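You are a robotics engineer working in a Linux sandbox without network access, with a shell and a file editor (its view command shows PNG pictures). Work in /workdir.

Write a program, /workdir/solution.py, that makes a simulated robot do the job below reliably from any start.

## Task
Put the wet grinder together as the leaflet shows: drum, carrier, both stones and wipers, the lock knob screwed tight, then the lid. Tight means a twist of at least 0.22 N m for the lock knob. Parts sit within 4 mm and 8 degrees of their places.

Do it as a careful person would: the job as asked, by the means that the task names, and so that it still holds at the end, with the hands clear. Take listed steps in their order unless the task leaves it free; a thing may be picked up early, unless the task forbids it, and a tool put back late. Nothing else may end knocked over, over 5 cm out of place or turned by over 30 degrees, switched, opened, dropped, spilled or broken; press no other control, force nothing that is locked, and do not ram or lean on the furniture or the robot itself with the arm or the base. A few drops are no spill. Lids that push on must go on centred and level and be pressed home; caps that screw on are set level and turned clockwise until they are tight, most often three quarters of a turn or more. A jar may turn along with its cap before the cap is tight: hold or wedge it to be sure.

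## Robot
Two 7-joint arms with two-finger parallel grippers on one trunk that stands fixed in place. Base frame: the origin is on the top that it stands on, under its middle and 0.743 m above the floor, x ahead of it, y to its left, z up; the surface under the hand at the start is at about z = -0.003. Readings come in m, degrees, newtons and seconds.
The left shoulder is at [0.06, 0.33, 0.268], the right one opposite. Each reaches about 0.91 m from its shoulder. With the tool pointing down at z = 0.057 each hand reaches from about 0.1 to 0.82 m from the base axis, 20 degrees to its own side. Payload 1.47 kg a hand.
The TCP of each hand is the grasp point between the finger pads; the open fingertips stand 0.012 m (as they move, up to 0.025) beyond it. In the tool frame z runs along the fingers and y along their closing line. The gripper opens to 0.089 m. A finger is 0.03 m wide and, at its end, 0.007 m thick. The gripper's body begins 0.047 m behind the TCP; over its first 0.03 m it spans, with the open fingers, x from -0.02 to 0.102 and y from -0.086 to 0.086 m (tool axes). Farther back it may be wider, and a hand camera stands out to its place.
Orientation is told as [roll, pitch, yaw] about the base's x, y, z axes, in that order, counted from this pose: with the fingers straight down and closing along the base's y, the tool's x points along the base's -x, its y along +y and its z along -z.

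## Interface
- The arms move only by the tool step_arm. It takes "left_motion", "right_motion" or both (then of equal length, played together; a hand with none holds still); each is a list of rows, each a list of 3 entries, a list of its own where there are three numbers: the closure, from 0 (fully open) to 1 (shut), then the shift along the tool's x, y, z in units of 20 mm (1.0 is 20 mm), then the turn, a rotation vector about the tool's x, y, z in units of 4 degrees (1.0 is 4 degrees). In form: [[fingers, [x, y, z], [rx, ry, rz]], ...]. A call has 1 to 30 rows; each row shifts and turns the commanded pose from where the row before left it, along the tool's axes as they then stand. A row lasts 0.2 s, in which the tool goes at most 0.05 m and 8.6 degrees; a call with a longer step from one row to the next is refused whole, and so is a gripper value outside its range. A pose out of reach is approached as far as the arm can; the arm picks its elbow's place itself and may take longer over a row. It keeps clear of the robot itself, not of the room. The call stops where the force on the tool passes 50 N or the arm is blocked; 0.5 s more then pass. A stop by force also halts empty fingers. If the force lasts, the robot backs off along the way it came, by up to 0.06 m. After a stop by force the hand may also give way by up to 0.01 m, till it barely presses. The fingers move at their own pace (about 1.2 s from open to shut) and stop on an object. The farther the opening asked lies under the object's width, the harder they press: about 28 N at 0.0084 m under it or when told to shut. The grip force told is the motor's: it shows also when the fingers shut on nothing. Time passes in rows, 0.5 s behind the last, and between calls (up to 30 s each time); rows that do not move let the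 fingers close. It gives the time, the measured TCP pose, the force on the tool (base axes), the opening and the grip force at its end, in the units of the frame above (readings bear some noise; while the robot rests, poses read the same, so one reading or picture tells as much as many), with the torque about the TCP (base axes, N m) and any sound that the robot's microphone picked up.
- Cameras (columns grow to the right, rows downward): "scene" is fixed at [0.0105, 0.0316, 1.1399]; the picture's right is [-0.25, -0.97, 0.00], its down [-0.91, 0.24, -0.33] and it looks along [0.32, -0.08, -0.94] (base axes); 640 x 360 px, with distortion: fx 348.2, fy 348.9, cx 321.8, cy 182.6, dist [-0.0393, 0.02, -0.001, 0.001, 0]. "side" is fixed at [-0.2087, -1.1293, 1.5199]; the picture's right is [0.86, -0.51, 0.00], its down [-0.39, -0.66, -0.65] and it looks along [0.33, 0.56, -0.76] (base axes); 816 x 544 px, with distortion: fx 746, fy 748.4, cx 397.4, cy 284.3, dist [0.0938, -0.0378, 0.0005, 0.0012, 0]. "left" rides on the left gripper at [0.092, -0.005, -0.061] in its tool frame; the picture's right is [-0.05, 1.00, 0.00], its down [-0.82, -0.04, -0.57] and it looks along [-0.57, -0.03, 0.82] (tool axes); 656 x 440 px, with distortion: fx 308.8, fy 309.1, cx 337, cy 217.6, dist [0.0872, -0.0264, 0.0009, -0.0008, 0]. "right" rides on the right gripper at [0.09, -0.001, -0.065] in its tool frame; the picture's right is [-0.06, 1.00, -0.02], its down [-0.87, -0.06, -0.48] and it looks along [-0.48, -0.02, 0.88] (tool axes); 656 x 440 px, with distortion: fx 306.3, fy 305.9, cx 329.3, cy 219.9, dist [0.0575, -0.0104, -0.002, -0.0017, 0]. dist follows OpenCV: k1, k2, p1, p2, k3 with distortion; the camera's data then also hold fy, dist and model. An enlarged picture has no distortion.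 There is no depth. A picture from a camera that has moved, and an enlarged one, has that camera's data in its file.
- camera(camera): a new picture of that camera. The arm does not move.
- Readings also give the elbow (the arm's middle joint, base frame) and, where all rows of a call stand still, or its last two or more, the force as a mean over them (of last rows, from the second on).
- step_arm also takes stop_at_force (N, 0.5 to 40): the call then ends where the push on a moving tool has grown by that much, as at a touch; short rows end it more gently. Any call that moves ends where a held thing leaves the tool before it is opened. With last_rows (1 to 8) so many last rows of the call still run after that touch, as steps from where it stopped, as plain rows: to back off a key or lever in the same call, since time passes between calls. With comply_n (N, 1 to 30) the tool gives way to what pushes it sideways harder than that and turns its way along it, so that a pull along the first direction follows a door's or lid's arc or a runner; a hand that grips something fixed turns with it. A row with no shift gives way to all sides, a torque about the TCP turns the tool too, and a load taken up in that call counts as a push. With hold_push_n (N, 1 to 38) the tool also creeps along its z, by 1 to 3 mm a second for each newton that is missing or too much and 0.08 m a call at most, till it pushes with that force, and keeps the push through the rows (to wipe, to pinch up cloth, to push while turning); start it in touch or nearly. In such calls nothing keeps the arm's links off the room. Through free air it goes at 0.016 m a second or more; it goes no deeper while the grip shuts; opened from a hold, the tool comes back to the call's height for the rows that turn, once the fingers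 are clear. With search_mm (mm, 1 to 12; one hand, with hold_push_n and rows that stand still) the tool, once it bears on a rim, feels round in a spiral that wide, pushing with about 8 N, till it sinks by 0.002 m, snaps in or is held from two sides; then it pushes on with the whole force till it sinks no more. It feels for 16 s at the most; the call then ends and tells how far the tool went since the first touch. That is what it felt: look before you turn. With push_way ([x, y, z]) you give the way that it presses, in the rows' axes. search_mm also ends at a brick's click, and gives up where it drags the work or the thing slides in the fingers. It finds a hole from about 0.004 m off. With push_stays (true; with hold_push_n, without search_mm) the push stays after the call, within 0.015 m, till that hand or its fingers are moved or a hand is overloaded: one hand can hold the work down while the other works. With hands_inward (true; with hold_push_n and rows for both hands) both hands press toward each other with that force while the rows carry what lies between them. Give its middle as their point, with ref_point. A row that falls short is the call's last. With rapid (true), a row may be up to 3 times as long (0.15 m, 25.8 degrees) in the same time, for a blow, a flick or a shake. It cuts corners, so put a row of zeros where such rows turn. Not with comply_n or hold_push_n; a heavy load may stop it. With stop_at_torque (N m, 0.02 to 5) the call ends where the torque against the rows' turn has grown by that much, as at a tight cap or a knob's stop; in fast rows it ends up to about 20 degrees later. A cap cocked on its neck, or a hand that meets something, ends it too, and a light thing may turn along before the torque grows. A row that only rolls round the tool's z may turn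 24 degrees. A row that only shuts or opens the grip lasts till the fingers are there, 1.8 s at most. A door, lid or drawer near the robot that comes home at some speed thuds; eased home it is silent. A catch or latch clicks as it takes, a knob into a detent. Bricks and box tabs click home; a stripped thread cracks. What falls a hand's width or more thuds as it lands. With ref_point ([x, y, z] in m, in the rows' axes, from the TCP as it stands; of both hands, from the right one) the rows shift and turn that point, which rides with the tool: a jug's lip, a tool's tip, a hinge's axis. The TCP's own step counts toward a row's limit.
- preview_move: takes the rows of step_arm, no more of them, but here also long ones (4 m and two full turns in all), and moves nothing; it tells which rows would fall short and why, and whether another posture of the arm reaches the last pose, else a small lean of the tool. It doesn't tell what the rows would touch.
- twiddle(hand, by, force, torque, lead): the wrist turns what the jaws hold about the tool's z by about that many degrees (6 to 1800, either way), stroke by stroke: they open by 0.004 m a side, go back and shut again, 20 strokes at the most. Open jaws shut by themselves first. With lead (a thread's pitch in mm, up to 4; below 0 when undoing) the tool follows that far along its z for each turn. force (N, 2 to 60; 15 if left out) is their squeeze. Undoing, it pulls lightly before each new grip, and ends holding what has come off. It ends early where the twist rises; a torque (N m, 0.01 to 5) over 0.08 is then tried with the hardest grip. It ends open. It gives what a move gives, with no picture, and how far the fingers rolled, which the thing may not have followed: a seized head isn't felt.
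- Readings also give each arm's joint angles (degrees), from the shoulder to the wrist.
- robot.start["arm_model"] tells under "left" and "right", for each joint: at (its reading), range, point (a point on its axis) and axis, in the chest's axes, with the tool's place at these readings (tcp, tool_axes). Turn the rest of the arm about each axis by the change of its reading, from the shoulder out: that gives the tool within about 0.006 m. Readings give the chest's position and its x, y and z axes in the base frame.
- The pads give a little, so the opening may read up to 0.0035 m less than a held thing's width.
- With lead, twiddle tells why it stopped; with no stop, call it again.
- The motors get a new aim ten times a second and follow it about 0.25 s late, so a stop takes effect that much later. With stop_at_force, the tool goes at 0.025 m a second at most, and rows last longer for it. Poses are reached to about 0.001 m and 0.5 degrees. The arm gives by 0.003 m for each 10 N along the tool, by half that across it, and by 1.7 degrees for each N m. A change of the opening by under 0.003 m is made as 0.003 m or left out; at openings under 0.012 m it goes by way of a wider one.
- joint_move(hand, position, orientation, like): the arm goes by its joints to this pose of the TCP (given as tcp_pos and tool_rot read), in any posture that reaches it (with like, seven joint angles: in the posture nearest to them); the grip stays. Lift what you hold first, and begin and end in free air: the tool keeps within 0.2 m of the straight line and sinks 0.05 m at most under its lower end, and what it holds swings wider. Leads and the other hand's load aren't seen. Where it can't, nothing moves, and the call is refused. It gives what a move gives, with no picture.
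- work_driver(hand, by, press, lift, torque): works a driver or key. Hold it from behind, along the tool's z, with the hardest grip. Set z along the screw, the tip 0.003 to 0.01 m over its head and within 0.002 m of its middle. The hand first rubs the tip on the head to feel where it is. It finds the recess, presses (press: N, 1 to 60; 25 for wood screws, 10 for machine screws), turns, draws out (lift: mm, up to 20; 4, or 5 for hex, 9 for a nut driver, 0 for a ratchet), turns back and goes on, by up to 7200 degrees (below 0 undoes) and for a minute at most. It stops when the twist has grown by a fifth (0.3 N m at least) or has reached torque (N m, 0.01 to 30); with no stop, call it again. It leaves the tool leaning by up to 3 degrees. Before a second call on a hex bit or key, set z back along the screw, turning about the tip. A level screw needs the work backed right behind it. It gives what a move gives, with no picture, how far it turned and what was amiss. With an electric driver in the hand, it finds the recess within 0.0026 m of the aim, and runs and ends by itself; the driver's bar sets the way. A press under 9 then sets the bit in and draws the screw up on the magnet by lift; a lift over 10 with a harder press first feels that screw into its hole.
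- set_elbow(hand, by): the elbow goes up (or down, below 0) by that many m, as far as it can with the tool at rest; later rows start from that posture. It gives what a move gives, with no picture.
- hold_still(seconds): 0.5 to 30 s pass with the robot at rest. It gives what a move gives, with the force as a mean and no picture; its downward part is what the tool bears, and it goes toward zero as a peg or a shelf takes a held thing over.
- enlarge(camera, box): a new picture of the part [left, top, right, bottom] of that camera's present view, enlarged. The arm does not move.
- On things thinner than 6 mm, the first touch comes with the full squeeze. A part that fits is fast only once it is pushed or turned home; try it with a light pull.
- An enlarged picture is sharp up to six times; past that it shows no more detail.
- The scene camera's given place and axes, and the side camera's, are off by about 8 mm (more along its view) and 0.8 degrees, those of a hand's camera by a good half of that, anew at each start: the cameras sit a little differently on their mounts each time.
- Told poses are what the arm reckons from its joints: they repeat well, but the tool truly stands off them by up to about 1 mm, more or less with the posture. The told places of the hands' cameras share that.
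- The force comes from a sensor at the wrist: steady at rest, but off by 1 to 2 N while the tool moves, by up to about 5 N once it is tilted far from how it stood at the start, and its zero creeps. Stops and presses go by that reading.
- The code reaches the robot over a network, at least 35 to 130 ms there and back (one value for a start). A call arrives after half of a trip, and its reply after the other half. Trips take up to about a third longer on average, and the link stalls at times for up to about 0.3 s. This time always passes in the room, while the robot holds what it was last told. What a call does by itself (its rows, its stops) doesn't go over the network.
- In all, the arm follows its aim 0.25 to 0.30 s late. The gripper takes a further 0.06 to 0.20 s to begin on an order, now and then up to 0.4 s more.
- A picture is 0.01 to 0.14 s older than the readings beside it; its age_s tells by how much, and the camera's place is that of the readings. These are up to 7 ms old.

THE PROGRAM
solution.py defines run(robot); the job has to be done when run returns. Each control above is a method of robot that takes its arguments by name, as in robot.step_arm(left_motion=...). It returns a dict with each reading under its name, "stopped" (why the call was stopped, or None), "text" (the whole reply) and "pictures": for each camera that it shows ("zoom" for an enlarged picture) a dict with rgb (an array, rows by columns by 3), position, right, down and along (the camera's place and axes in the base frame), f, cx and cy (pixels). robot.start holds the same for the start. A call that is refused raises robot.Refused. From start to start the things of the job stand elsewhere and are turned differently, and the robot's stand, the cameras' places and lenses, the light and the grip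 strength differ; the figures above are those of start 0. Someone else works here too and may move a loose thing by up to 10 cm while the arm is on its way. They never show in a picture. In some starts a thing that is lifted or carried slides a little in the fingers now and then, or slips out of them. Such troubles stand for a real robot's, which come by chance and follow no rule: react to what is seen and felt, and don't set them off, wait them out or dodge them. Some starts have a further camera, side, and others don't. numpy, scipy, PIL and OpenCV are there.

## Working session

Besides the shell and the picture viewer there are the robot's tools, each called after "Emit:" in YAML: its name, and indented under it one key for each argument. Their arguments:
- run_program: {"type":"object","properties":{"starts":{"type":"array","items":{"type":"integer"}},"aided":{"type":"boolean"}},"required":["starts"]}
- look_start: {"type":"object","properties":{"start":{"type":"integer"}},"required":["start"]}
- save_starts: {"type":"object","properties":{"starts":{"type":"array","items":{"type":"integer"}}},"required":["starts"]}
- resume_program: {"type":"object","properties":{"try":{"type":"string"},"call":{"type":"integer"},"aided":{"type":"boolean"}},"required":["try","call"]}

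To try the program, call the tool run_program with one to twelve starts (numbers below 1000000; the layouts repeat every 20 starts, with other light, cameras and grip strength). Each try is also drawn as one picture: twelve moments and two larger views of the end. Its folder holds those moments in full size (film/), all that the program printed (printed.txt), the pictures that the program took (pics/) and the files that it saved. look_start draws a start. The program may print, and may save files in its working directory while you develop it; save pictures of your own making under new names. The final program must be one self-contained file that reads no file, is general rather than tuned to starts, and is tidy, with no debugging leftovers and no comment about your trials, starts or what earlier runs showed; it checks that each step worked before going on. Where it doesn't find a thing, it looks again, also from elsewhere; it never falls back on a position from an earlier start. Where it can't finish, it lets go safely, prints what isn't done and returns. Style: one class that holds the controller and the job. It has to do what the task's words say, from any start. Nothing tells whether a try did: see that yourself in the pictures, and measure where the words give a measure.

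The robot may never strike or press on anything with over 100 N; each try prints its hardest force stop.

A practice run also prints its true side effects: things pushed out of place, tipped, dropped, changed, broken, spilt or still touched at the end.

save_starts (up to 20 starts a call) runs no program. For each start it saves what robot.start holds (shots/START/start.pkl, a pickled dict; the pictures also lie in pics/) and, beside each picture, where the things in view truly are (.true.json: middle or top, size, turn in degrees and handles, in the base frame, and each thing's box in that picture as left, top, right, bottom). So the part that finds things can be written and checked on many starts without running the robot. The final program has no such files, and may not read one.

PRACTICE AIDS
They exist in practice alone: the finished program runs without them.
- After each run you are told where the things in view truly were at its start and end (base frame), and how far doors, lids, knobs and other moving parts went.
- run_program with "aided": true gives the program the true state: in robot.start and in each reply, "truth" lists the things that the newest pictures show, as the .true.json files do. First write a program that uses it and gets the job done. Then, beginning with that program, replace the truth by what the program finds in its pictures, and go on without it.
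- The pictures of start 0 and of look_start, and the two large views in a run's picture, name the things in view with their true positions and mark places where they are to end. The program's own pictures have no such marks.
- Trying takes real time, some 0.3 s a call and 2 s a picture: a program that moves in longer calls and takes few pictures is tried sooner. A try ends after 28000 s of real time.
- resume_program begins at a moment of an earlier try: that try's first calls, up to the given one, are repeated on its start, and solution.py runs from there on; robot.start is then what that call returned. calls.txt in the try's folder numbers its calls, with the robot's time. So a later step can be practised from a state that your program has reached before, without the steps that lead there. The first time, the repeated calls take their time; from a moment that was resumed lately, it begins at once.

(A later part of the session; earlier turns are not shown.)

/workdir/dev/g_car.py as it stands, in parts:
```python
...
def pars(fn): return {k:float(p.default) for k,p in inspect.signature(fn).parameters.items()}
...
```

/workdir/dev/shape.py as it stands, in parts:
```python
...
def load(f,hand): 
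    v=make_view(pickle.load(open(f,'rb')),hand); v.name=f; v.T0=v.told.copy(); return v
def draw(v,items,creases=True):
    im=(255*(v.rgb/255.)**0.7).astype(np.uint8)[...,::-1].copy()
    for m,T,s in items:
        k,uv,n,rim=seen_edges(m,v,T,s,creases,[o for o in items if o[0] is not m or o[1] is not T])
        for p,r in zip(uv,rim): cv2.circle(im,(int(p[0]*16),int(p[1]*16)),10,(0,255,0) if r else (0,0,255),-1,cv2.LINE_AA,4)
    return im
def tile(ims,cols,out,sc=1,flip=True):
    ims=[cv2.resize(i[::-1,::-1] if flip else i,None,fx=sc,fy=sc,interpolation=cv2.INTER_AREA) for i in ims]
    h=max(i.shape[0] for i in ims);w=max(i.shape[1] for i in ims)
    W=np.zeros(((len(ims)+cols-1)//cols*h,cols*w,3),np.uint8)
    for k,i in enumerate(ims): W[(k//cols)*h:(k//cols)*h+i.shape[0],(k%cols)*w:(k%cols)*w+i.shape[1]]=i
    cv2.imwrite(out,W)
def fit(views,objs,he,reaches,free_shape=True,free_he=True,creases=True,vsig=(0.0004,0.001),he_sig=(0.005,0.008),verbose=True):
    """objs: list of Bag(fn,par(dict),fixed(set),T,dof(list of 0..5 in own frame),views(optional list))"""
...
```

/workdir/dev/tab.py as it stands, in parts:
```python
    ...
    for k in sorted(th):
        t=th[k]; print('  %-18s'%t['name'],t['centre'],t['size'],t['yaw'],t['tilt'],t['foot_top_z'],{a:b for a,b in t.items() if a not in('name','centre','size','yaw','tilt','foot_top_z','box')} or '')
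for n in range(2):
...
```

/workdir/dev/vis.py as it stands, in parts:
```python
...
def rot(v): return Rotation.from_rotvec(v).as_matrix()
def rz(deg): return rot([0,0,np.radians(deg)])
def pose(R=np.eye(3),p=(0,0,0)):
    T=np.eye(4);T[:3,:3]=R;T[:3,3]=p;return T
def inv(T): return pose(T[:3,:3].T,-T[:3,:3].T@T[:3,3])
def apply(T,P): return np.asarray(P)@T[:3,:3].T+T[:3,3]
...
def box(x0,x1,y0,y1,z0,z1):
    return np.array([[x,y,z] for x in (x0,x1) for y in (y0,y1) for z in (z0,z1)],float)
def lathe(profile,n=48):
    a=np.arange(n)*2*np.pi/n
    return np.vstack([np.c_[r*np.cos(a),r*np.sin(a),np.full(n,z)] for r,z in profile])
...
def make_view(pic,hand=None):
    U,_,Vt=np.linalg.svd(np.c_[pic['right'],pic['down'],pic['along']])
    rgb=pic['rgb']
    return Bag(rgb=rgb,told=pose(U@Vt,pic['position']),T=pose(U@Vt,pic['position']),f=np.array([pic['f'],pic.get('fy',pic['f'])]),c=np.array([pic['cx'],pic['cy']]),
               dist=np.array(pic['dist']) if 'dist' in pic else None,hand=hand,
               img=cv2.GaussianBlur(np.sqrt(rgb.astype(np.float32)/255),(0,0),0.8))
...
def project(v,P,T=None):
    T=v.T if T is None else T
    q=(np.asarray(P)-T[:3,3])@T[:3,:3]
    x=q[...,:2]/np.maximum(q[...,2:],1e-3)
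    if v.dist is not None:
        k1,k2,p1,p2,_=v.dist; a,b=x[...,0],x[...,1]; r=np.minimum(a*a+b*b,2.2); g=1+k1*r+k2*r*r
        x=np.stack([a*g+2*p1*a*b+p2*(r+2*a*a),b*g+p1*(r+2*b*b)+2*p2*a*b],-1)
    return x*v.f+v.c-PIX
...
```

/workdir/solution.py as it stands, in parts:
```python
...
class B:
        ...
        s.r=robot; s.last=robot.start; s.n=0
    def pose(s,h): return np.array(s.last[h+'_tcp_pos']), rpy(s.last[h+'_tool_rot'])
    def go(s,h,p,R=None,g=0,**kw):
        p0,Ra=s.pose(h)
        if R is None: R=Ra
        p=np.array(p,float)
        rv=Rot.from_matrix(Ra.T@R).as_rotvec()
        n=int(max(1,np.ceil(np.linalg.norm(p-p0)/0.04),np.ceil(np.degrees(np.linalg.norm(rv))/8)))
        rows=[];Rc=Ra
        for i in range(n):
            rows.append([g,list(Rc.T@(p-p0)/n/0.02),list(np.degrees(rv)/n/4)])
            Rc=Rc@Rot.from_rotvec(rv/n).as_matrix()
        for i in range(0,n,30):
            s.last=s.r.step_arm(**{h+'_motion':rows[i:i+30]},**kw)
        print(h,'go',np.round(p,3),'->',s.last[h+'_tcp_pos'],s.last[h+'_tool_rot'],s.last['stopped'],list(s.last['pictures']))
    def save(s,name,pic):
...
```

Emit:
run_program:
  starts: [0]
  aided: true

```text
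start 0: the program ran to its end; ended at 10 s after 85 calls; force stops 0; side effects: none; picture: runs/006_start0/film.png
truly, at the start (base frame, m): wet grinder base middle [0.37, -0.07, 0.086], turned -80.0 degrees; grinder drum middle [0.46, 0.227, 0.05], turned -60.0 degrees; roller carrier middle [0.287, -0.352, 0.037], turned -77.0 degrees; roller stone middle [0.297, 0.224, 0.031], turned -173.0 degrees; roller stone middle [0.305, 0.142, 0.031], turned -168.0 degrees; batter wiper middle [0.283, 0.325, 0.05], turned 93.0 degrees; batter wiper middle [0.275, 0.287, 0.05], turned 102.0 degrees; grinder lid middle [0.531, -0.314, 0.02], turned -95.0 degrees; lock knob middle [0.345, -0.455, 0.008], turned -54.0 degrees; roller holder middle [0.286, 0.233, 0.015], turned -78.0 degrees
truly, at the end (base frame, m): wet grinder base middle [0.37, -0.07, 0.086], turned -80.0 degrees; grinder drum middle [0.46, 0.227, 0.05], turned -60.0 degrees; roller carrier middle [0.287, -0.352, 0.037], turned -77.0 degrees; roller stone middle [0.297, 0.224, 0.031], turned -173.0 degrees; roller stone middle [0.305, 0.142, 0.031], turned -168.0 degrees; batter wiper middle [0.283, 0.325, 0.05], turned 93.0 degrees; batter wiper middle [0.275, 0.287, 0.05], turned 102.0 degrees; grinder lid middle [0.531, -0.314, 0.02], turned -95.0 degrees; lock knob middle [0.345, -0.455, 0.008], turned -54.0 degrees; roller holder middle [0.286, 0.233, 0.015], turned -78.0 degrees
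each
0.16 0.11 25 135 every row is in reach
0.16 0.11 25 180 every row is in reach
0.16 0.11 25 225 every row is in reach
0.16 0.11 25 270 every row is in reach
0.16 0.11 25 330 every row is in reach
0.16 0.03 0 30 left hand would fall short: row 13, 14 (row 13: joint 2, 4 at its end (1 is at the shoulder); short by 0.009 m and 0.0 degrees; another posture of the arm reaches the last pose)
0.16 0.03 0 90 left hand would fall short: row 13, 14 (row 13: joint 2, 4 at its end (1 is at the shoulder); short by 0.009 m and 0.0 degrees; no clear posture reaches the last pose from here; it does with the tool turned by [-11.0, 11.0, 0.0] degrees about the base axes)
0.16 0.03 0 135 left hand would fall short: row 13, 14 (row 13: joint 2, 4 at its end (1 is at the shoulder); short by 0.009 m and 0.0 degrees; another posture of the arm reaches the last pose)
0.16 0.03 0 180 left hand would fall short: row 13, 14 (row 13: joint 2, 4 at its end (1 is at the shoulder); short by 0.009 m and 0.0 degrees; another posture of the arm reaches the last pose)
0.16 0.03 0 225 left hand would fall short: row 13, 14 (row 13: joint 2, 4 at its end (1 is at the shoulder); short by 0.009 m and 0.0 degrees; another posture of the arm reaches the last pose)
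0.16 0.03 0 270 left hand would fall short: row 13, 14 (row 13: joint 2, 4 at its end (1 is at the shoulder); short by 0.009 m and 0.0 degrees; no clear posture reaches the last pose from here; it does with the tool turned by [0.0, 15.0, 0.0] degrees about the base axes)
0.16 0.03 0 330 left hand would fall short: row 12, 13, 14 (row 12: the arm would meet the robot's body; short by 0.04 m and 0.0 degrees; another posture of the arm reaches the last pose)
0.16 0.03 25 30 every row is in reach
0.16 0.03 25 90 every row is in reach
0.16 0.03 25 135 every row is in reach
0.16 0.03 25 180 every row is in reach
0.16 0.03 25 225 every row is in reach
0.16 0.03 25 270 every row is in reach
0.16 0.03 25 330 every row is in reach
0.2 0.05 0 30 every row is in reach
0.2 0.05 0 90 every row is in reach
0.2 0.05 0 135 every row is in reach
0.2 0.05 0 180 every row is in reach
0.2 0.05 0 225 every row is in reach
0.2 0.05 0 270 every row is in reach
0.2 0.05 0 330 every row is in reach
0.2 0.05 25 30 every row is in reach
0.2 0.05 25 90 every row is in reach
0.2 0.05 25 135 every row is in reach
0.2 0.05 25 180 every row is in reach
0.2 0.05 25 225 every row is in reach
0.2 0.05 25 270 every row is in reach
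0.2 0.05 25 330 every row is in reach
```

```bash
cd /workdir; sed -n '2p' runs/006_start0/printed.txt | cut -c1-600; sed -n '3,66p' runs/006_start0/printed.txt | sed 's/left hand would fall short: //; s/ (1 is at the shoulder)//; s/another posture of the arm reaches the last pose/OTHER/; s/no clear posture reaches the last pose from here/NONE/; s/it does with the tool turned by//; s/degrees about the base axes//; s/the arm would meet the robot.s body/BODY/; s/short by//;s/every row is in reach/ok/; s/ degrees//' | cut -c1-150
```

```text
{'stopped': None, 'text': "left hand would fall short: row 10, 11, 12, 13, 14 (row 10: the arm would meet the robot's body; short by 0.004 m and 0.0 degrees; no clear posture reaches the last pose from here; it does with the tool turned by [8.0, 29.0, 0.0] degrees about the base axes)", 'left hand would fall short': "row 10, 11, 12, 13, 14 (row 10: the arm would meet the robot's body; short by 0.004 m and 0.0 degrees; no clear posture reaches the last pose from here; it does with the tool turned by [8.0, 29.0, 0.0] degrees about the base axes)", 'truth': [{'name': 'wet grinder base', 'centre':
0.105 0.11 0 30 row 10, 11, 12, 13, 14 (row 10: BODY;  0.004 m and 0.0; NONE;  [8.0, 29.0, 0.0] )
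0.105 0.11 0 90 row 10, 11, 12, 13, 14 (row 10: BODY;  0.03 m and 8.0; NONE)
0.105 0.11 0 135 row 11, 12, 13, 14 (row 11: BODY;  0.049 m and 0.0; NONE)
0.105 0.11 0 180 row 11, 12, 13, 14 (row 11: BODY;  0.017 m and 0.0; NONE;  [0.0, 15.0, 0.0] )
0.105 0.11 0 225 row 10, 11, 12, 13, 14 (row 10: BODY;  0.003 m and 2.0; NONE)
0.105 0.11 0 270 row 10, 11, 12, 13, 14 (row 10: BODY;  0.02 m and 17.0; NONE)
0.105 0.11 0 330 row 11, 12, 13, 14 (row 11: BODY;  0.046 m and 0.0; NONE;  [-26.0, 15.0, 0.0] )
0.105 0.11 25 30 row 12 (row 12: BODY;  0.042 m and 0.0; NONE;  [-7.0, 13.0, 3.0] )
0.105 0.11 25 90 row 10, 11, 12, 13, 14 (row 10: BODY;  0.023 m and 7.0; NONE)
0.105 0.11 25 135 row 12, 13, 14 (row 12: BODY;  0.05 m and 0.0; NONE;  [-19.0, 21.0, 9.0] )
0.105 0.11 25 180 ok
0.105 0.11 25 225 row 12, 13, 14 (row 12: BODY;  0.052 m and 0.0; NONE;  [19.0, 21.0, -9.0] )
0.105 0.11 25 270 row 10, 11, 12, 13, 14 (row 10: BODY;  0.016 m and 14.0; NONE)
0.105 0.11 25 330 row 12, 13, 14 (row 12: BODY;  0.05 m and 0.0; OTHER)
0.125 0.11 0 30 row 11, 12, 13, 14 (row 11: BODY;  0.027 m and 0.0; NONE;  [4.0, 14.0, 0.0] )
0.125 0.11 0 90 row 10, 11, 12, 13, 14 (row 10: BODY;  0.008 m and 2.0; NONE)
0.125 0.11 0 135 row 14 (row 14: joint 2, 4 at its end;  0.006 m and 0.0; OTHER)
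0.125 0.11 0 180 row 13, 14 (row 13: BODY;  0.008 m and 0.0; OTHER)
0.125 0.11 0 225 row 14 (row 14: joint 2, 4 at its end;  0.006 m and 0.0; OTHER)
0.125 0.11 0 270 row 10, 11, 12, 13, 14 (row 10: BODY;  0.004 m and 3.0; NONE)
0.125 0.11 0 330 row 11, 12, 13, 14 (row 11: BODY;  0.039 m and 0.0; NONE;  [-13.0, 8.0, 0.0] )
0.125 0.11 25 30 ok
0.125 0.11 25 90 row 13, 14 (row 13: BODY;  0.013 m and 0.0; NONE;  [-10.0, 11.0, 4.0] )
0.125 0.11 25 135 ok
0.125 0.11 25 180 ok
0.125 0.11 25 225 ok
0.125 0.11 25 270 row 13, 14 (row 13: BODY;  0.013 m and 0.0; NONE;  [0.0, 15.0, 0.0] )
0.125 0.11 25 330 ok
0.125 0.03 0 30 row 10, 13, 14 (row 10: BODY;  0.033 m and 3.0; NONE;  [4.0, 14.0, 0.0] )
0.125 0.03 0 90 row 10, 11, 12, 13, 14 (row 10: BODY;  0.035 m and 9.0; NONE)
0.125 0.03 0 135 row 12, 13, 14 (row 12: joint 2, 4 at its end;  0.036 m and 0.0; NONE;  [11.0, 11.0, 0.0] )
0.125 0.03 0 180 row 11, 12, 13, 14 (row 11: BODY;  0.014 m and 0.0; NONE;  [-11.0, 11.0, 0.0] )
0.125 0.03 0 225 row 12, 13, 14 (row 12: joint 2, 4 at its end;  0.036 m and 0.0; NONE;  [-30.0, 0.0, 0.0] )
0.125 0.03 0 270 row 10, 11, 12, 13, 14 (row 10: BODY;  0.026 m and 21.0; NONE)
0.125 0.03 0 330 row 10, 11, 12, 13, 14 (row 10: BODY;  0.014 m and 13.0; NONE;  [-26.0, 15.0, 0.0] )
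0.125 0.03 25 30 ok
0.125 0.03 25 90 row 11, 12, 13, 14 (row 11: BODY;  0.017 m and 0.0; NONE;  [0.0, 30.0, 0.0] )
0.125 0.03 25 135 row 12, 13, 14 (row 12: BODY;  0.003 m and 0.0; NONE;  [-10.0, -11.0, 4.0] )
0.125 0.03 25 180 ok
0.125 0.03 25 225 row 12, 13, 14 (row 12: BODY;  0.003 m and 0.0; NONE;  [10.0, 11.0, -4.0] )
0.125 0.03 25 270 row 11, 12, 13, 14 (row 11: BODY;  0.017 m and 0.0; NONE;  [0.0, 30.0, 0.0] )
0.125 0.03 25 330 ok
0.16 0.11 0 30 ok
0.16 0.11 0 90 ok
0.16 0.11 0 135 ok
0.16 0.11 0 180 ok
0.16 0.11 0 225 ok
0.16 0.11 0 270 ok
0.16 0.11 0 330 row 14 (row 14: BODY;  0.017 m and 0.0; OTHER)
0.16 0.11 25 30 ok
0.16 0.11 25 90 ok
0.16 0.11 25 135 ok
0.16 0.11 25 180 ok
0.16 0.11 25 225 ok
0.16 0.11 25 270 ok
0.16 0.11 25 330 ok
0.16 0.03 0 30 row 13, 14 (row 13: joint 2, 4 at its end;  0.009 m and 0.0; OTHER)
0.16 0.03 0 90 row 13, 14 (row 13: joint 2, 4 at its end;  0.009 m and 0.0; NONE;  [-11.0, 11.0, 0.0] )
0.16 0.03 0 135 row 13, 14 (row 13: joint 2, 4 at its end;  0.009 m and 0.0; OTHER)
0.16 0.03 0 180 row 13, 14 (row 13: joint 2, 4 at its end;  0.009 m and 0.0; OTHER)
0.16 0.03 0 225 row 13, 14 (row 13: joint 2, 4 at its end;  0.009 m and 0.0; OTHER)
0.16 0.03 0 270 row 13, 14 (row 13: joint 2, 4 at its end;  0.009 m and 0.0; NONE;  [0.0, 15.0, 0.0] )
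0.16 0.03 0 330 row 12, 13, 14 (row 12: BODY;  0.04 m and 0.0; OTHER)
0.16 0.03 25 30 ok
```

```bash
cd /workdir
cat > dev/collect_tail.py <<'E'
import pickle
DOWN=np.diag([-1.,1,-1])
def facing(yaw,lean=(0,0,0)): return rot(np.radians(lean))@rz(yaw)@DOWN
def swing_twist(R):
    z=-R[:,2]; ax=np.cross([0,0,1],z); n=np.linalg.norm(ax)
    lean=ax/n*np.arctan2(n,z[2]) if n>1e-9 else np.zeros(3)
    F=rot(-lean)@R@DOWN
    return np.degrees(lean),np.degrees(np.arctan2(F[1,0],F[0,0]))
class C:
    def __init__(s,robot):
        s.robot=robot;s.now=robot.start;s.grip={'left':0.,'right':0.};s.out=[]
        s.sh={h:np.array(robot.start['arm_model'][h]['point'][0][:2]) for h in s.grip}
        s.mount={h:inv(s.tool(h))@make_view(robot.start['pictures'][h]).told for h in s.grip}
    def tool(s,h): return pose(Rotation.from_euler('xyz',s.now[h+'_tool_rot'],degrees=True).as_matrix()@DOWN,s.now[h+'_tcp_pos'])
    def polar(s,h,T):
        d=T[:2,3]-s.sh[h]; az=np.degrees(np.arctan2(d[1],d[0])); lean,yaw=swing_twist(T[:3,:3])
        return np.r_[np.hypot(*d),az,T[2,3],(yaw-az)%360,(rz(-az)@lean)[:2]]
    def unpolar(s,h,c):
        return pose(facing(c[1]+c[3],rz(c[1])@[c[4],c[5],0]),np.r_[s.sh[h]+(rz(c[1])@[c[0],0,0])[:2],c[2]])
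    def here(s,h):
        c=s.polar(h,s.tool(h)); j=s.now[h+'_joint angles'][6]; w=180+(j if h=='left' else -j)
        c[3]+=360*np.round((w-c[3])/360); return c
    def rows(s,h,path):
        T=s.tool(h);rows=[]
        for Q in path:
            D=inv(T)@Q;T=Q
            rows.append([s.grip[h],list(D[:3,3]/0.02),list(Rotation.from_matrix(D[:3,:3]).as_rotvec(degrees=True)/4)])
        return rows
    def travel(s,h,T,zsafe=0.33):
        a=s.here(h);b=s.polar(h,T);top=max(zsafe,min(a[2],b[2]))
        up=a.copy();up[2]=max(a[2],top);dn=b.copy();dn[2]=max(b[2],top)
        path=[]
        for p,q in ((a,up),(up,dn),(dn,b)):
            fine=[s.unpolar(h,p+(q-p)*t) for t in np.linspace(0,1,11)]
            need=max(max(np.linalg.norm((inv(A)@B)[:3,3])/0.04,Rotation.from_matrix((inv(A)@B)[:3,:3]).magnitude()/np.radians(7.8)) for A,B in zip(fine,fine[1:]))*10
            if need<1e-3: continue
            n=int(np.ceil(need)); path+=[s.unpolar(h,p+(q-p)*t) for t in np.linspace(0,1,n+1)[1:]]
        rows=s.rows(h,path+[T]*3)
        for i in range(0,len(rows),30): s.now=s.robot.step_arm(**{h+'_motion':rows[i:i+30]})
        E=inv(T)@s.tool(h)
        print(h,np.round(b,2),'err',np.round(E[:3,3]*1000,1),round(np.degrees(Rotation.from_matrix(E[:3,:3]).magnitude()),2),s.now[h+'_joint angles'],s.now[h+'_elbow'][2],s.now['stopped'])
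    def viewpoint(s,h,P,rel,slant,dist,aim=5):
        M=s.mount[h]; ray=M[:3,:3]@[0,-np.sin(np.radians(aim)),np.cos(np.radians(aim))]
        own=np.degrees(np.arctan2(-ray[0],ray[2])); at=np.array(P,float)
        for _ in range(6):
            d=at[:2]-s.sh[h]; R=rz(np.degrees(np.arctan2(d[1],d[0]))+rel)@rot([0,np.radians(own-slant),0])@DOWN
            at=0.5*at+0.5*(P-R@(M[:3,3]+ray*dist))
        return pose(R,P-R@(M[:3,3]+ray*dist))
    def keep(s,name,h,pic):
        pic=dict(pic);pic['rgb']=cv2.imencode('.png',pic['rgb'])[1]
        s.out.append(dict(name=name,hand=h,pic=pic,tool=s.tool(h),gap=s.now[h+'_finger_gap'],truth=s.now.get('truth')))
    def snap(s,h,name):
        s.now=s.robot.camera(camera=h); s.keep(name,h,s.now['pictures'][h])
    def zoom(s,h,name,P):
        pic=s.robot.start['pictures'][h]; v=make_view(pic); v.T=s.tool(h)@s.mount[h]
        uv=project(v,P);H,W=pic['rgb'].shape[:2]
        lo,hi=uv.min(0),uv.max(0);half=max((hi-lo)[0]/2,(hi-lo)[1]/2*W/H,W/12)*np.array([1,H/W]);half=np.minimum(half,[W/2,H/2])
        c=np.clip((lo+hi)/2,half,[W,H]-half)
        s.now=s.robot.enlarge(camera=h,box=[int(x) for x in np.r_[c-half,c+half]]); s.keep(name,h,s.now['pictures']['zoom'])
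def run(robot):
    c=C(robot); truth={}
    def note():
        for t in c.now.get('truth',[]):
            L=truth.setdefault(t['name'],[])
            if not any(np.linalg.norm(np.subtract(t['centre'],u['centre']))<0.01 for u in L): L.append(t)
    note()
    for h in c.grip: print(h,c.now[h+'_joint angles'],np.round(c.mount[h][:3,3],4),np.round(c.mount[h][:3,2],3))
    park={h:c.unpolar(h,[0.3,g*25,0.42,180-g*90,0,0]) for h,g in (('left',1),('right',-1))}
    for h in c.grip: c.travel(h,park[h],0.4)
    for h,g in (('left',1),('right',-1)):
        for i,(P,rel) in enumerate((([0.36,0.36*g,0],180-g*90),([0.36,0.12*g,0],180-g*130))):
            c.travel(h,c.viewpoint(h,np.array(P),rel,8,0.56,0),0.4); c.snap(h,'over%d'%i); note()
            for sd in (1,-1):
                c.zoom(h,'finger%d%+d'%(i,sd),apply(c.tool(h),box(-20,20,sd*38,sd*60,-22,20)/1000))
        t=truth['wet grinder base'][0]; s=t['size'][1]/0.312
        S=np.r_[(np.array(t['centre'])+rz(t['yaw'])@[0,-0.0557*s,0])[:2],t['foot_top_z'][0]]
        for i,(rel,sl) in enumerate(((140,50),(70,12),(-10,45),(-100,35),(-150,55))):
            c.travel(h,c.viewpoint(h,S+[0,0,0.13*s],180-g*rel,sl,0.3))
            c.zoom(h,'base%d'%i,S+lathe([(72,65),(20,185)],12)/1000*s)
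            c.zoom(h,'shaft%d'%i,S+lathe([(15,135),(15,188)],12)/1000*s)
        names=['grinder drum','roller stone','batter wiper'] if g>0 else ['grinder lid','roller carrier','lock knob']
        for nm in names:
            for k,t in enumerate(truth.get(nm,[])):
                P=np.array(t['centre']); r=np.hypot(*(P[:2]-c.sh[h]))
                for i,(rel,sl) in enumerate(((180,30),(180-g*70,15)) if r<0.3 else ((180-g*140,30),(180-g*60,10))):
                    c.travel(h,c.viewpoint(h,P,rel,sl,0.3+0.03*(nm=='grinder drum')),0.25)
                    sz=np.array(t['size'])/2*1000
                    if i==0 and k==0: c.snap(h,nm+' full')
                    c.zoom(h,'%s %d %d'%(nm,k,i),P+lathe([(max(sz[:2])+15,-sz[2]),(max(sz[:2])+15,sz[2])],12)/1000)
        c.travel(h,park[h])
    pickle.dump(dict(views=c.out,truth=truth,mount=c.mount),open('data.pkl','wb'))
E
cat dev/vis.py dev/collect_tail.py > solution.py
```

```text
(no output)
```

Emit:
run_program:
  starts: [27,32]
  aided: true

```text
start 27: the program crashed; ended at 16 s after 5 calls; force stops 0; side effects: none; picture: runs/007_start27/film.png
truly, at the start (base frame, m): wet grinder base middle [0.424, -0.251, 0.093], turned -92.0 degrees; grinder drum middle [0.425, 0.011, 0.052], turned -101.0 degrees; roller carrier middle [0.39, -0.489, 0.038], turned -61.0 degrees; roller stone middle [0.178, 0.037, 0.031], turned -169.0 degrees; roller stone middle [0.195, -0.053, 0.032], turned -172.0 degrees; batter wiper middle [0.141, 0.14, 0.052], turned 103.0 degrees; batter wiper middle [0.164, 0.11, 0.052], turned -82.0 degrees; grinder lid middle [0.582, -0.545, 0.019], turned -82.0 degrees; lock knob middle [0.386, -0.665, 0.005], turned -73.0 degrees; wet grinder leaflet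 middle [0.812, -0.544, 0.124], turned -75.0 degrees; roller holder middle [0.176, 0.049, 0.013], turned -79.0 degrees
truly, at the end (base frame, m): wet grinder base middle [0.424, -0.251, 0.093], turned -92.0 degrees; grinder drum middle [0.425, 0.011, 0.052], turned -101.0 degrees; roller carrier middle [0.39, -0.489, 0.038], turned -61.0 degrees; roller stone middle [0.178, 0.037, 0.031], turned -169.0 degrees; roller stone middle [0.195, -0.053, 0.032], turned -172.0 degrees; batter wiper middle [0.141, 0.14, 0.052], turned 103.0 degrees; batter wiper middle [0.164, 0.11, 0.052], turned -82.0 degrees; grinder lid middle [0.582, -0.545, 0.019], turned -82.0 degrees; lock knob middle [0.386, -0.665, 0.005], turned -73.0 degrees
left [46.3, 9.1, 5.8, 83.9, -0.9, 87.0, -127.9] [ 0.0931  0.0063 -0.0653] [-0.54   0.026  0.841]
right [-70.7, -20.8, 44.5, 122.9, 15.1, 72.8, 147.3] [ 0.0851 -0.0033 -0.0607] [-0.499 -0.032  0.866]
left [ 0.3  25.    0.42 90.    0.    0.  ] err [-0.   0.3  0.2] 0.14 [6.4, -33.9, -19.6, 113.4, -10.8, 98.9, -76.8] 0.539 None
right [  0.3  -25.     0.42 270.     0.     0.  ] err [-0.6  0.3  0.6] 0.25 [-21.9, -30.9, -2.2, 113.7, -1.0, 97.3, -89.0] 0.5459 None
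left [ 3.200e-01  1.800e+00  4.600e-01  9.015e+01 -2.470e+01 -6.000e-02] err [-0.6 -0.3  0.5] 0.32 [18.8, -27.0, -26.7, 105.0, 13.0, 100.5, -90.8] 0.5499 None
Traceback (most recent call last):
  File "solution.py", line 185, in run
    c.travel(h,c.viewpoint(h,np.array(P),rel,8,0.56,0),0.4); c.snap(h,'over%d'%i); note()
                                                             ~~~~~~^^^^^^^^^^^^^^
  File "solution.py", line 166, in snap
    s.now=s.robot.camera(camera=h); s.keep(name,h,s.now['pictures'][h])
                                    ~~~~~~^^^^^^^^^^^^^^^^^^^^^^^^^^^^^
  File "solution.py", line 164, in keep
    s.out.append(dict(name=name,hand=h,pic=pic,tool=s.tool(h),gap=s.now[h+'_finger_gap'],truth=s.now.get('truth')))
                                                    ~~~~~~^^^
  File "solution.py", line 127, in tool
    def tool(s,h): return pose(Rotation.from_euler('xyz',s.now[h+'_tool_rot'],degrees=True).as_matrix()@DOWN,s.now[h+'_tcp_pos'])
                                                         ~~~~~^^^^^^^^^^^^^^^
KeyError: 'left_tool_rot'

start 32: the program crashed; ended at 17 s after 5 calls; force stops 0; side effects: none; picture: runs/007_start32/film.png
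truly, at the start (base frame, m): wet grinder base middle [0.364, -0.136, 0.094], turned -80.0 degrees; grinder drum middle [0.391, 0.154, 0.052], turned -93.0 degrees; roller carrier middle [0.252, -0.433, 0.037], turned -84.0 degrees; roller stone middle [0.097, 0.085, 0.031], turned -179.0 degrees; roller stone middle [0.112, -0.008, 0.031], turned 6.0 degrees; batter wiper middle [0.099, 0.232, 0.052], turned 100.0 degrees; batter wiper middle [0.099, 0.162, 0.052], turned 94.0 degrees; grinder lid middle [0.464, -0.475, 0.017], turned -76.0 degrees; lock knob middle [0.326, -0.574, 0.003], turned -85.0 degrees; wet grinder leaflet middle [0.704, -0.435, 0.124], turned -83.0 degrees
truly, at the end (base frame, m): wet grinder base middle [0.364, -0.136, 0.094], turned -80.0 degrees; grinder drum middle [0.391, 0.154, 0.052], turned -93.0 degrees; roller carrier middle [0.252, -0.433, 0.037], turned -84.0 degrees; roller stone middle [0.097, 0.085, 0.031], turned -179.0 degrees; roller stone middle [0.112, -0.008, 0.031], turned 6.0 degrees; batter wiper middle [0.099, 0.232, 0.052], turned 100.0 degrees; batter wiper middle [0.099, 0.162, 0.052], turned 94.0 degrees; grinder lid middle [0.464, -0.475, 0.017], turned -76.0 degrees; lock knob middle [0.326, -0.574, 0.003], turned -85.0 degrees
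left [42.9, 19.4, 4.7, 81.7, -1.6, 78.9, -132.4] [ 0.0887 -0.0022 -0.0637] [-0.476 -0.056  0.878]
right [-58.4, -32.0, 29.6, 128.3, 15.3, 80.6, 144.7] [ 0.0949  0.0031 -0.0642] [-0.443  0.036  0.896]
left [ 0.3  25.    0.42 90.    0.    0.  ] err [-0.6  0.3  0. ] 0.24 [4.5, -33.7, -18.3, 113.5, -10.3, 98.6, -77.4] 0.5401 None
right [  0.3  -25.     0.42 270.     0.     0.  ] err [-0.4  0.2  0.9] 0.14 [-4.7, -32.2, -13.0, 113.7, -6.9, 97.7, -81.7] 0.5432 None
left [ 2.700e-01  2.480e+00  4.600e-01  9.007e+01 -2.045e+01 -2.000e-02] err [ 0.1  0.1 -1.1] 0.35 [15.0, -35.5, -21.0, 108.8, 8.9, 104.9, -87.6] 0.535 None
Traceback (most recent call last):
  File "solution.py", line 185, in run
    c.travel(h,c.viewpoint(h,np.array(P),rel,8,0.56,0),0.4); c.snap(h,'over%d'%i); note()
                                                             ~~~~~~^^^^^^^^^^^^^^
  File "solution.py", line 166, in snap
    s.now=s.robot.camera(camera=h); s.keep(name,h,s.now['pictures'][h])
                                    ~~~~~~^^^^^^^^^^^^^^^^^^^^^^^^^^^^^
  File "solution.py", line 164, in keep
    s.out.append(dict(name=name,hand=h,pic=pic,tool=s.tool(h),gap=s.now[h+'_finger_gap'],truth=s.now.get('truth')))
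                                                    ~~~~~~^^^
  File "solution.py", line 127, in tool
    def tool(s,h): return pose(Rotation.from_euler('xyz',s.now[h+'_tool_rot'],degrees=True).as_matrix()@DOWN,s.now[h+'_tcp_pos'])
                                                         ~~~~~^^^^^^^^^^^^^^^
KeyError: 'left_tool_rot'
```

```bash
cd /workdir; cut -c1-175 runs/*_start27/printed.txt
```

```text
left [46.3, 9.1, 5.8, 83.9, -0.9, 87.0, -127.9] [ 0.0931  0.0063 -0.0653] [-0.54   0.026  0.841]
right [-70.7, -20.8, 44.5, 122.9, 15.1, 72.8, 147.3] [ 0.0851 -0.0033 -0.0607] [-0.499 -0.032  0.866]
left [ 0.3  25.    0.42 90.    0.    0.  ] err [-0.   0.3  0.2] 0.14 [6.4, -33.9, -19.6, 113.4, -10.8, 98.9, -76.8] 0.539 None
right [  0.3  -25.     0.42 270.     0.     0.  ] err [-0.6  0.3  0.6] 0.25 [-21.9, -30.9, -2.2, 113.7, -1.0, 97.3, -89.0] 0.5459 None
left [ 3.200e-01  1.800e+00  4.600e-01  9.015e+01 -2.470e+01 -6.000e-02] err [-0.6 -0.3  0.5] 0.32 [18.8, -27.0, -26.7, 105.0, 13.0, 100.5, -90.8] 0.5499 None
Traceback (most recent call last):
  File "solution.py", line 185, in run
    c.travel(h,c.viewpoint(h,np.array(P),rel,8,0.56,0),0.4); c.snap(h,'over%d'%i); note()
                                                             ~~~~~~^^^^^^^^^^^^^^
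  File "solution.py", line 166, in snap
    s.now=s.robot.camera(camera=h); s.keep(name,h,s.now['pictures'][h])
                                    ~~~~~~^^^^^^^^^^^^^^^^^^^^^^^^^^^^^
  File "solution.py", line 164, in keep
    s.out.append(dict(name=name,hand=h,pic=pic,tool=s.tool(h),gap=s.now[h+'_finger_gap'],truth=s.now.get('truth')))
                                                    ~~~~~~^^^
  File "solution.py", line 127, in tool
    def tool(s,h): return pose(Rotation.from_euler('xyz',s.now[h+'_tool_rot'],degrees=True).as_matrix()@DOWN,s.now[h+'_tcp_pos'])
                                                         ~~~~~^^^^^^^^^^^^^^^
KeyError: 'left_tool_rot'
```

```bash
cd /workdir; python3 - <<'E'
s=open('dev/collect_tail.py').read()
s=s.replace("s.now=s.robot.camera(camera=h);","s.now={**s.now,**s.robot.camera(camera=h)};")
s=s.replace("s.now=s.robot.enlarge(camera=h,box=[int(x) for x in np.r_[c-half,c+half]]);","s.now={**s.now,**s.robot.enlarge(camera=h,box=[int(x) for x in np.r_[c-half,c+half]])};")
s=s.replace("import pickle\n","import pickle\nnp.set_printoptions(suppress=True)\n")
s=s.replace("        print(h,np.round(b,2),'err'","        if np.linalg.norm(E[:3,3])>0.003 or s.now['stopped']: print(h,np.round(b,2),'err'")
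s=s.replace("    for h in c.grip: print(h,c.now[h+'_joint angles'],np.round(c.mount[h][:3,3],4),np.round(c.mount[h][:3,2],3))\n","")
open('dev/collect_tail.py','w').write(s)
E
cat dev/vis.py dev/collect_tail.py > solution.py
```

```text
(no output)
```

Emit:
run_program:
  starts: [27,32]
  aided: true

```text
start 27: the program ran to its end; ended at 143 s after 91 calls; force stops 0; side effects: none; picture: runs/008_start27/film.png
truly, at the start (base frame, m): wet grinder base middle [0.424, -0.251, 0.093], turned -92.0 degrees; grinder drum middle [0.425, 0.011, 0.052], turned -101.0 degrees; roller carrier middle [0.39, -0.489, 0.038], turned -61.0 degrees; roller stone middle [0.178, 0.037, 0.031], turned -169.0 degrees; roller stone middle [0.195, -0.053, 0.032], turned -172.0 degrees; batter wiper middle [0.141, 0.14, 0.052], turned 103.0 degrees; batter wiper middle [0.164, 0.11, 0.052], turned -82.0 degrees; grinder lid middle [0.582, -0.545, 0.019], turned -82.0 degrees; lock knob middle [0.386, -0.665, 0.005], turned -73.0 degrees; wet grinder leaflet middle [0.812, -0.544, 0.124], turned -75.0 degrees; roller holder middle [0.176, 0.049, 0.013], turned -79.0 degrees
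truly, at the end (base frame, m): wet grinder base middle [0.424, -0.251, 0.093], turned -92.0 degrees; grinder drum middle [0.425, 0.011, 0.052], turned -101.0 degrees; roller carrier middle [0.39, -0.489, 0.038], turned -61.0 degrees; roller stone middle [0.178, 0.037, 0.031], turned -169.0 degrees; roller stone middle [0.195, -0.053, 0.032], turned -172.0 degrees; batter wiper middle [0.141, 0.14, 0.052], turned 103.0 degrees; batter wiper middle [0.164, 0.11, 0.052], turned -82.0 degrees; grinder lid middle [0.582, -0.545, 0.019], turned -82.0 degrees; lock knob middle [0.386, -0.665, 0.005], turned -73.0 degrees
left [  0.75 -59.48   0.32 189.86  -2.96  17.03] err [-92.6   3.9  -0.5] 85.32 [54.8, 55.8, 3.6, 15.1, 12.1, 104.6, -69.5] 0.39 None

start 32: the program ran to its end; ended at 136 s after 91 calls; force stops 0; side effects: none; picture: runs/008_start32/film.png
truly, at the start (base frame, m): wet grinder base middle [0.364, -0.136, 0.094], turned -80.0 degrees; grinder drum middle [0.391, 0.154, 0.052], turned -93.0 degrees; roller carrier middle [0.252, -0.433, 0.037], turned -84.0 degrees; roller stone middle [0.097, 0.085, 0.031], turned -179.0 degrees; roller stone middle [0.112, -0.008, 0.031], turned 6.0 degrees; batter wiper middle [0.099, 0.232, 0.052], turned 100.0 degrees; batter wiper middle [0.099, 0.162, 0.052], turned 94.0 degrees; grinder lid middle [0.464, -0.475, 0.017], turned -76.0 degrees; lock knob middle [0.326, -0.574, 0.003], turned -85.0 degrees; wet grinder leaflet middle [0.704, -0.435, 0.124], turned -83.0 degrees
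truly, at the end (base frame, m): wet grinder base middle [0.364, -0.136, 0.094], turned -80.0 degrees; grinder drum middle [0.391, 0.154, 0.052], turned -93.0 degrees; roller carrier middle [0.252, -0.433, 0.037], turned -84.0 degrees; roller stone middle [0.097, 0.085, 0.031], turned -179.0 degrees; roller stone middle [0.112, -0.008, 0.031], turned 6.0 degrees; batter wiper middle [0.099, 0.232, 0.052], turned 100.0 degrees; batter wiper middle [0.099, 0.162, 0.052], turned 94.0 degrees; grinder lid middle [0.464, -0.475, 0.017], turned -76.0 degrees; lock knob middle [0.326, -0.574, 0.003], turned -85.0 degrees
left [  0.64 -63.11   0.33 189.99  -3.74  21.22] err [-53.1 -11.    7. ] 35.08 [57.9, 49.4, 8.7, 23.6, 0.4, 118.0, -21.3] 0.4189 None
left [  0.09 -71.11   0.27 110.05  -7.94  -2.9 ] err [ 12.2 -22.3   4.2] 24.25 [102.7, -85.5, -16.5, 158.6, -11.9, 104.8, -19.6] 0.341 None
```

```bash
cd /workdir; cat > dev/showdata.py <<'E'
import sys
from shape import *
def loaddata(d):
    D=pickle.load(open(d+'/data.pkl','rb')); V=[]
    for e in D['views']:
        p=dict(e['pic']);p['rgb']=cv2.imdecode(p['rgb'],1); v=make_view(p,e['hand']); v.name=e['name'];v.T0=v.told.copy();v.gap=e['gap'];v.truth=e['truth']
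        v.tool=v.told@inv(D['mount'][v.hand]); V.append(v)
    return V,D
if __name__=='__main__':
    V,D=loaddata(sys.argv[1])
    tile([v.rgb[...,::-1] for v in V],8,'m.png',0.35)
E
cd dev; python3 showdata.py ../runs/008_start32
```

```text
(no output)
```

View /workdir/dev/m.png

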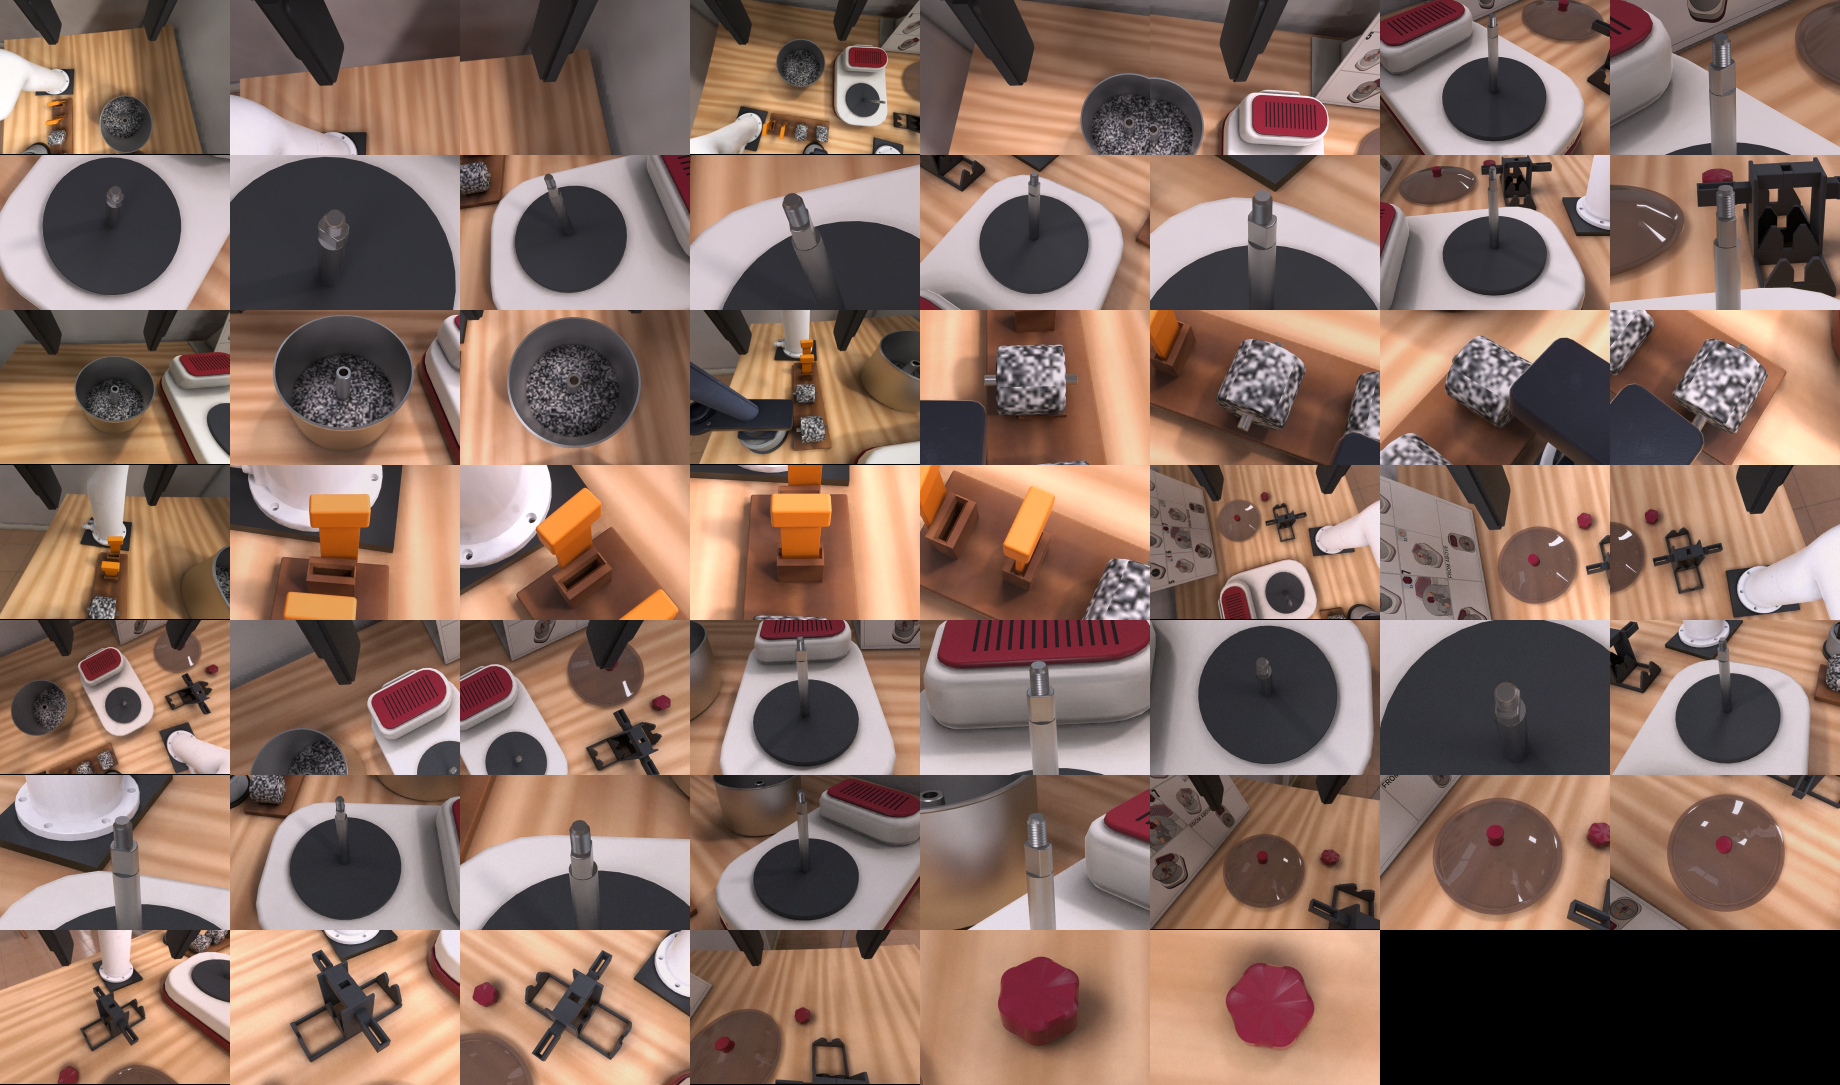

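```bash
cd /workdir/dev; cat > g_fing.py <<'E'
from showdata import *
from g_left import *
np.set_printoptions(suppress=True)
def base2(dr=62.6,dz=69.4,dt=3,sr=5.54,sz=153.6,fw=3.62,fx=5.54,fe=4.2,fz=165.8,tr=3.65,tz=178,tc=0.9):
    fl=np.array([[g*x,y*h,z] for g in(1,-1) for h in (1,-1) for x,y in ((fe,fw),(fx,fw*.4)) for z in (sz,fz)])
    return [lathe([(dr,dz-dt),(dr,dz)],32),lathe([(sr,dz),(sr,sz)],16),fl,lathe([(tr,fz),(tr,tz-tc),(tr-tc,tz)],16)],[]
def plate(w,y0,y1,z0,z1,r):
    a=np.linspace(0,np.pi/2,4)
    o=[(w-r+r*np.cos(u),z1-r+r*np.sin(u)) for u in a]+[(w,z0)]
    return np.array([[g*x,y,z] for x,z in o for g in (1,-1) for y in (y0,y1)])
def fingers(y0=44.4,pw=15,pz=11,pr=2,y1=46.4,w=16,z1=12.1,r=3,y2=51.4,rw=8,rz_=3,y3=56,z0=-27):
    S=[plate(pw,y0,y1,z0,pz,pr),plate(w,y1,y2,z0,z1,r),plate(rw,y2,y3,z0,rz_,2)]
    return S+[s*[1,-1,1] for s in S],[]
def scaled(fn,s):
    def f(**k):
        a,b=fn(**k); return [x*s for x in a],[x*s for x in b]
    f.__name__=fn.__name__; return f
if __name__=='__main__':
  for d in sys.argv[1:]:
    V,D=loaddata(d); t=D['truth']['wet grinder base'][0]; s=t['size'][1]/0.312
    S=np.r_[(np.array(t['centre'])+rz(t['yaw'])@[0,-0.0557*s,0])[:2],t['foot_top_z'][0]]
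    vb=[v for v in V if v.name[:4] in('base','shaf')]
    o=Bag(fn=scaled(base2,s),par=pars(base2),fixed={'tz'},T=pose(rz(t['yaw']),S),dof=[0,1,2,5],step=1.0)
    he={'left':np.zeros(6),'right':np.zeros(6)}
    fit([v for v in vb if v.name[0]=='b'],[o],he,[12,12,8,8,6,4,3,2],free_shape=False,creases=False,verbose=False)
    fit(vb,[o],he,[2,1.5,1,1,.7,.5,.5],creases=False); print(S,t['yaw'])
    ims=[draw(v,[(o.m,o.T,1)]) for v in vb[:2]]
    for h in he:
        vf=[v for v in V if v.name[:4]=='fing' and v.hand==h]
        for v in vf: v.T0=inv(v.tool)@v.told
        f=Bag(fn=fingers,par=pars(fingers),fixed={'z0'},T=np.eye(4),dof=[0,1,2,3,4,5],step=1.0)
        fit(vf,[f],{h:he[h]},[2,2,1.5,1],free_shape=False,free_he=False,creases=False,vsig=(1e-6,1e-6),verbose=False)
        fit(vf,[f],{h:he[h]},[1,1,.7,.5,.5],free_he=False,creases=False,vsig=(1e-6,1e-6))
        ims+=[draw(v,[(f.m,f.T,1)]) for v in vf[:2]]
    tile(ims,3,'m.png')
E
python3 g_fing.py ../runs/008_start27 ../runs/008_start32 | cut -c1-330
```

```text
left he mm [-1.04 -0.49 -4.49] deg [ 0.21  -0.375 -0.137]
right he mm [-0.92  0.76  3.03] deg [-0.286  0.455 -0.405]
base2 [ 360.53 -249.76   -6.35] [ -0.    -0.   -92.03] {'dr': 62.24, 'dz': 71.89, 'dt': 6.75, 'sr': 5.51, 'sz': 153.69, 'fw': 3.67, 'fx': 5.33, 'fe': 3.86, 'fz': 165.49, 'tr': 3.66, 'tz': 178.0, 'tc': 1.27}
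res [0.09, 0.05, 0.08, 0.07, 0.08, 0.06, 0.09, 0.06, 0.09, 0.07, 0.08, 0.05, 0.08, 0.07, 0.08, 0.05, 0.09, 0.06, 0.08, 0.06]
view d [0.08, 0.19, 0.15, 0.09, 0.12, 0.08, 0.23, 0.2, 0.25, 0.21, 0.19, 0.22, 0.25, 0.17, 0.18, 0.14, 0.19, 0.23, 0.1, 0.11]
[ 0.36173251 -0.24882557 -0.007     ] -92.0
left he mm [-1.04 -0.49 -4.49] deg [ 0.21  -0.375 -0.137]
fingers [-1.2   0.54  2.54] [ 0.82 -0.48  0.77] {'y0': 44.03, 'pw': 14.68, 'pz': 10.0, 'pr': 3.17, 'y1': 46.02, 'w': 15.75, 'z1': 11.25, 'r': 3.92, 'y2': 52.45, 'rw': 8.51, 'rz_': 3.0, 'y3': 56.87, 'z0': -27.0}
res [0.08, 0.05, 0.06, 0.05]
view d [0.0, 0.0, 0.0, 0.0]
right he mm [-0.92  0.76  3.03] deg [-0.286  0.455 -0.405]
fingers [-1.48 -0.68  1.02] [-0.66 -2.06 -0.74] {'y0': 44.22, 'pw': 14.64, 'pz': 11.63, 'pr': 2.93, 'y1': 46.23, 'w': 15.66, 'z1': 12.51, 'r': 3.08, 'y2': 51.42, 'rw': 7.8, 'rz_': 3.0, 'y3': 55.73, 'z0': -27.0}
res [0.08, 0.09, 0.06, 0.1]
view d [0.0, 0.0, 0.0, 0.0]
left he mm [-2.53 -2.4  -1.6 ] deg [ 0.104  0.276 -0.229]
right he mm [1.61 1.89 0.65] deg [0.178 0.217 0.362]
base2 [ 299.15 -146.91   -9.13] [ -0.    -0.   -79.66] {'dr': 61.84, 'dz': 72.84, 'dt': 6.69, 'sr': 5.47, 'sz': 153.76, 'fw': 3.59, 'fx': 5.28, 'fe': 3.98, 'fz': 165.73, 'tr': 3.6, 'tz': 178.0, 'tc': 1.1}
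res [0.08, 0.04, 0.08, 0.09, 0.09, 0.05, 0.08, 0.05, 0.07, 0.03, 0.09, 0.05, 0.08, 0.07, 0.08, 0.04, 0.09, 0.07, 0.07, 0.04]
view d [0.16, 0.1, 0.32, 0.26, 0.17, 0.2, 0.24, 0.23, 0.2, 0.14, 0.15, 0.2, 0.35, 0.24, 0.14, 0.08, 0.13, 0.14, 0.08, 0.15]
[ 0.30053135 -0.14719124 -0.009     ] -80.0
left he mm [-2.53 -2.4  -1.6 ] deg [ 0.104  0.276 -0.229]
fingers [-2.09 -0.65  4.38] [-0.46 -1.53 -0.6 ] {'y0': 43.98, 'pw': 14.59, 'pz': 10.56, 'pr': 3.18, 'y1': 46.01, 'w': 15.84, 'z1': 11.57, 'r': 3.79, 'y2': 51.96, 'rw': 8.79, 'rz_': 2.95, 'y3': 56.77, 'z0': -27.0}
res [0.17, 0.18, 0.16, 0.17]
view d [0.0, 0.0, 0.0, 0.0]
right he mm [1.61 1.89 0.65] deg [0.178 0.217 0.362]
fingers [-2.54  0.28  3.83] [ 0.64 -5.38  0.5 ] {'y0': 44.38, 'pw': 14.19, 'pz': 11.45, 'pr': 2.48, 'y1': 46.39, 'w': 16.22, 'z1': 11.65, 'r': 3.08, 'y2': 51.57, 'rw': 8.0, 'rz_': 3.0, 'y3': 56.0, 'z0': -27.0}
res [0.16, 0.2, 0.17, 0.21]
view d [0.0, 0.0, 0.0, 0.0]
```

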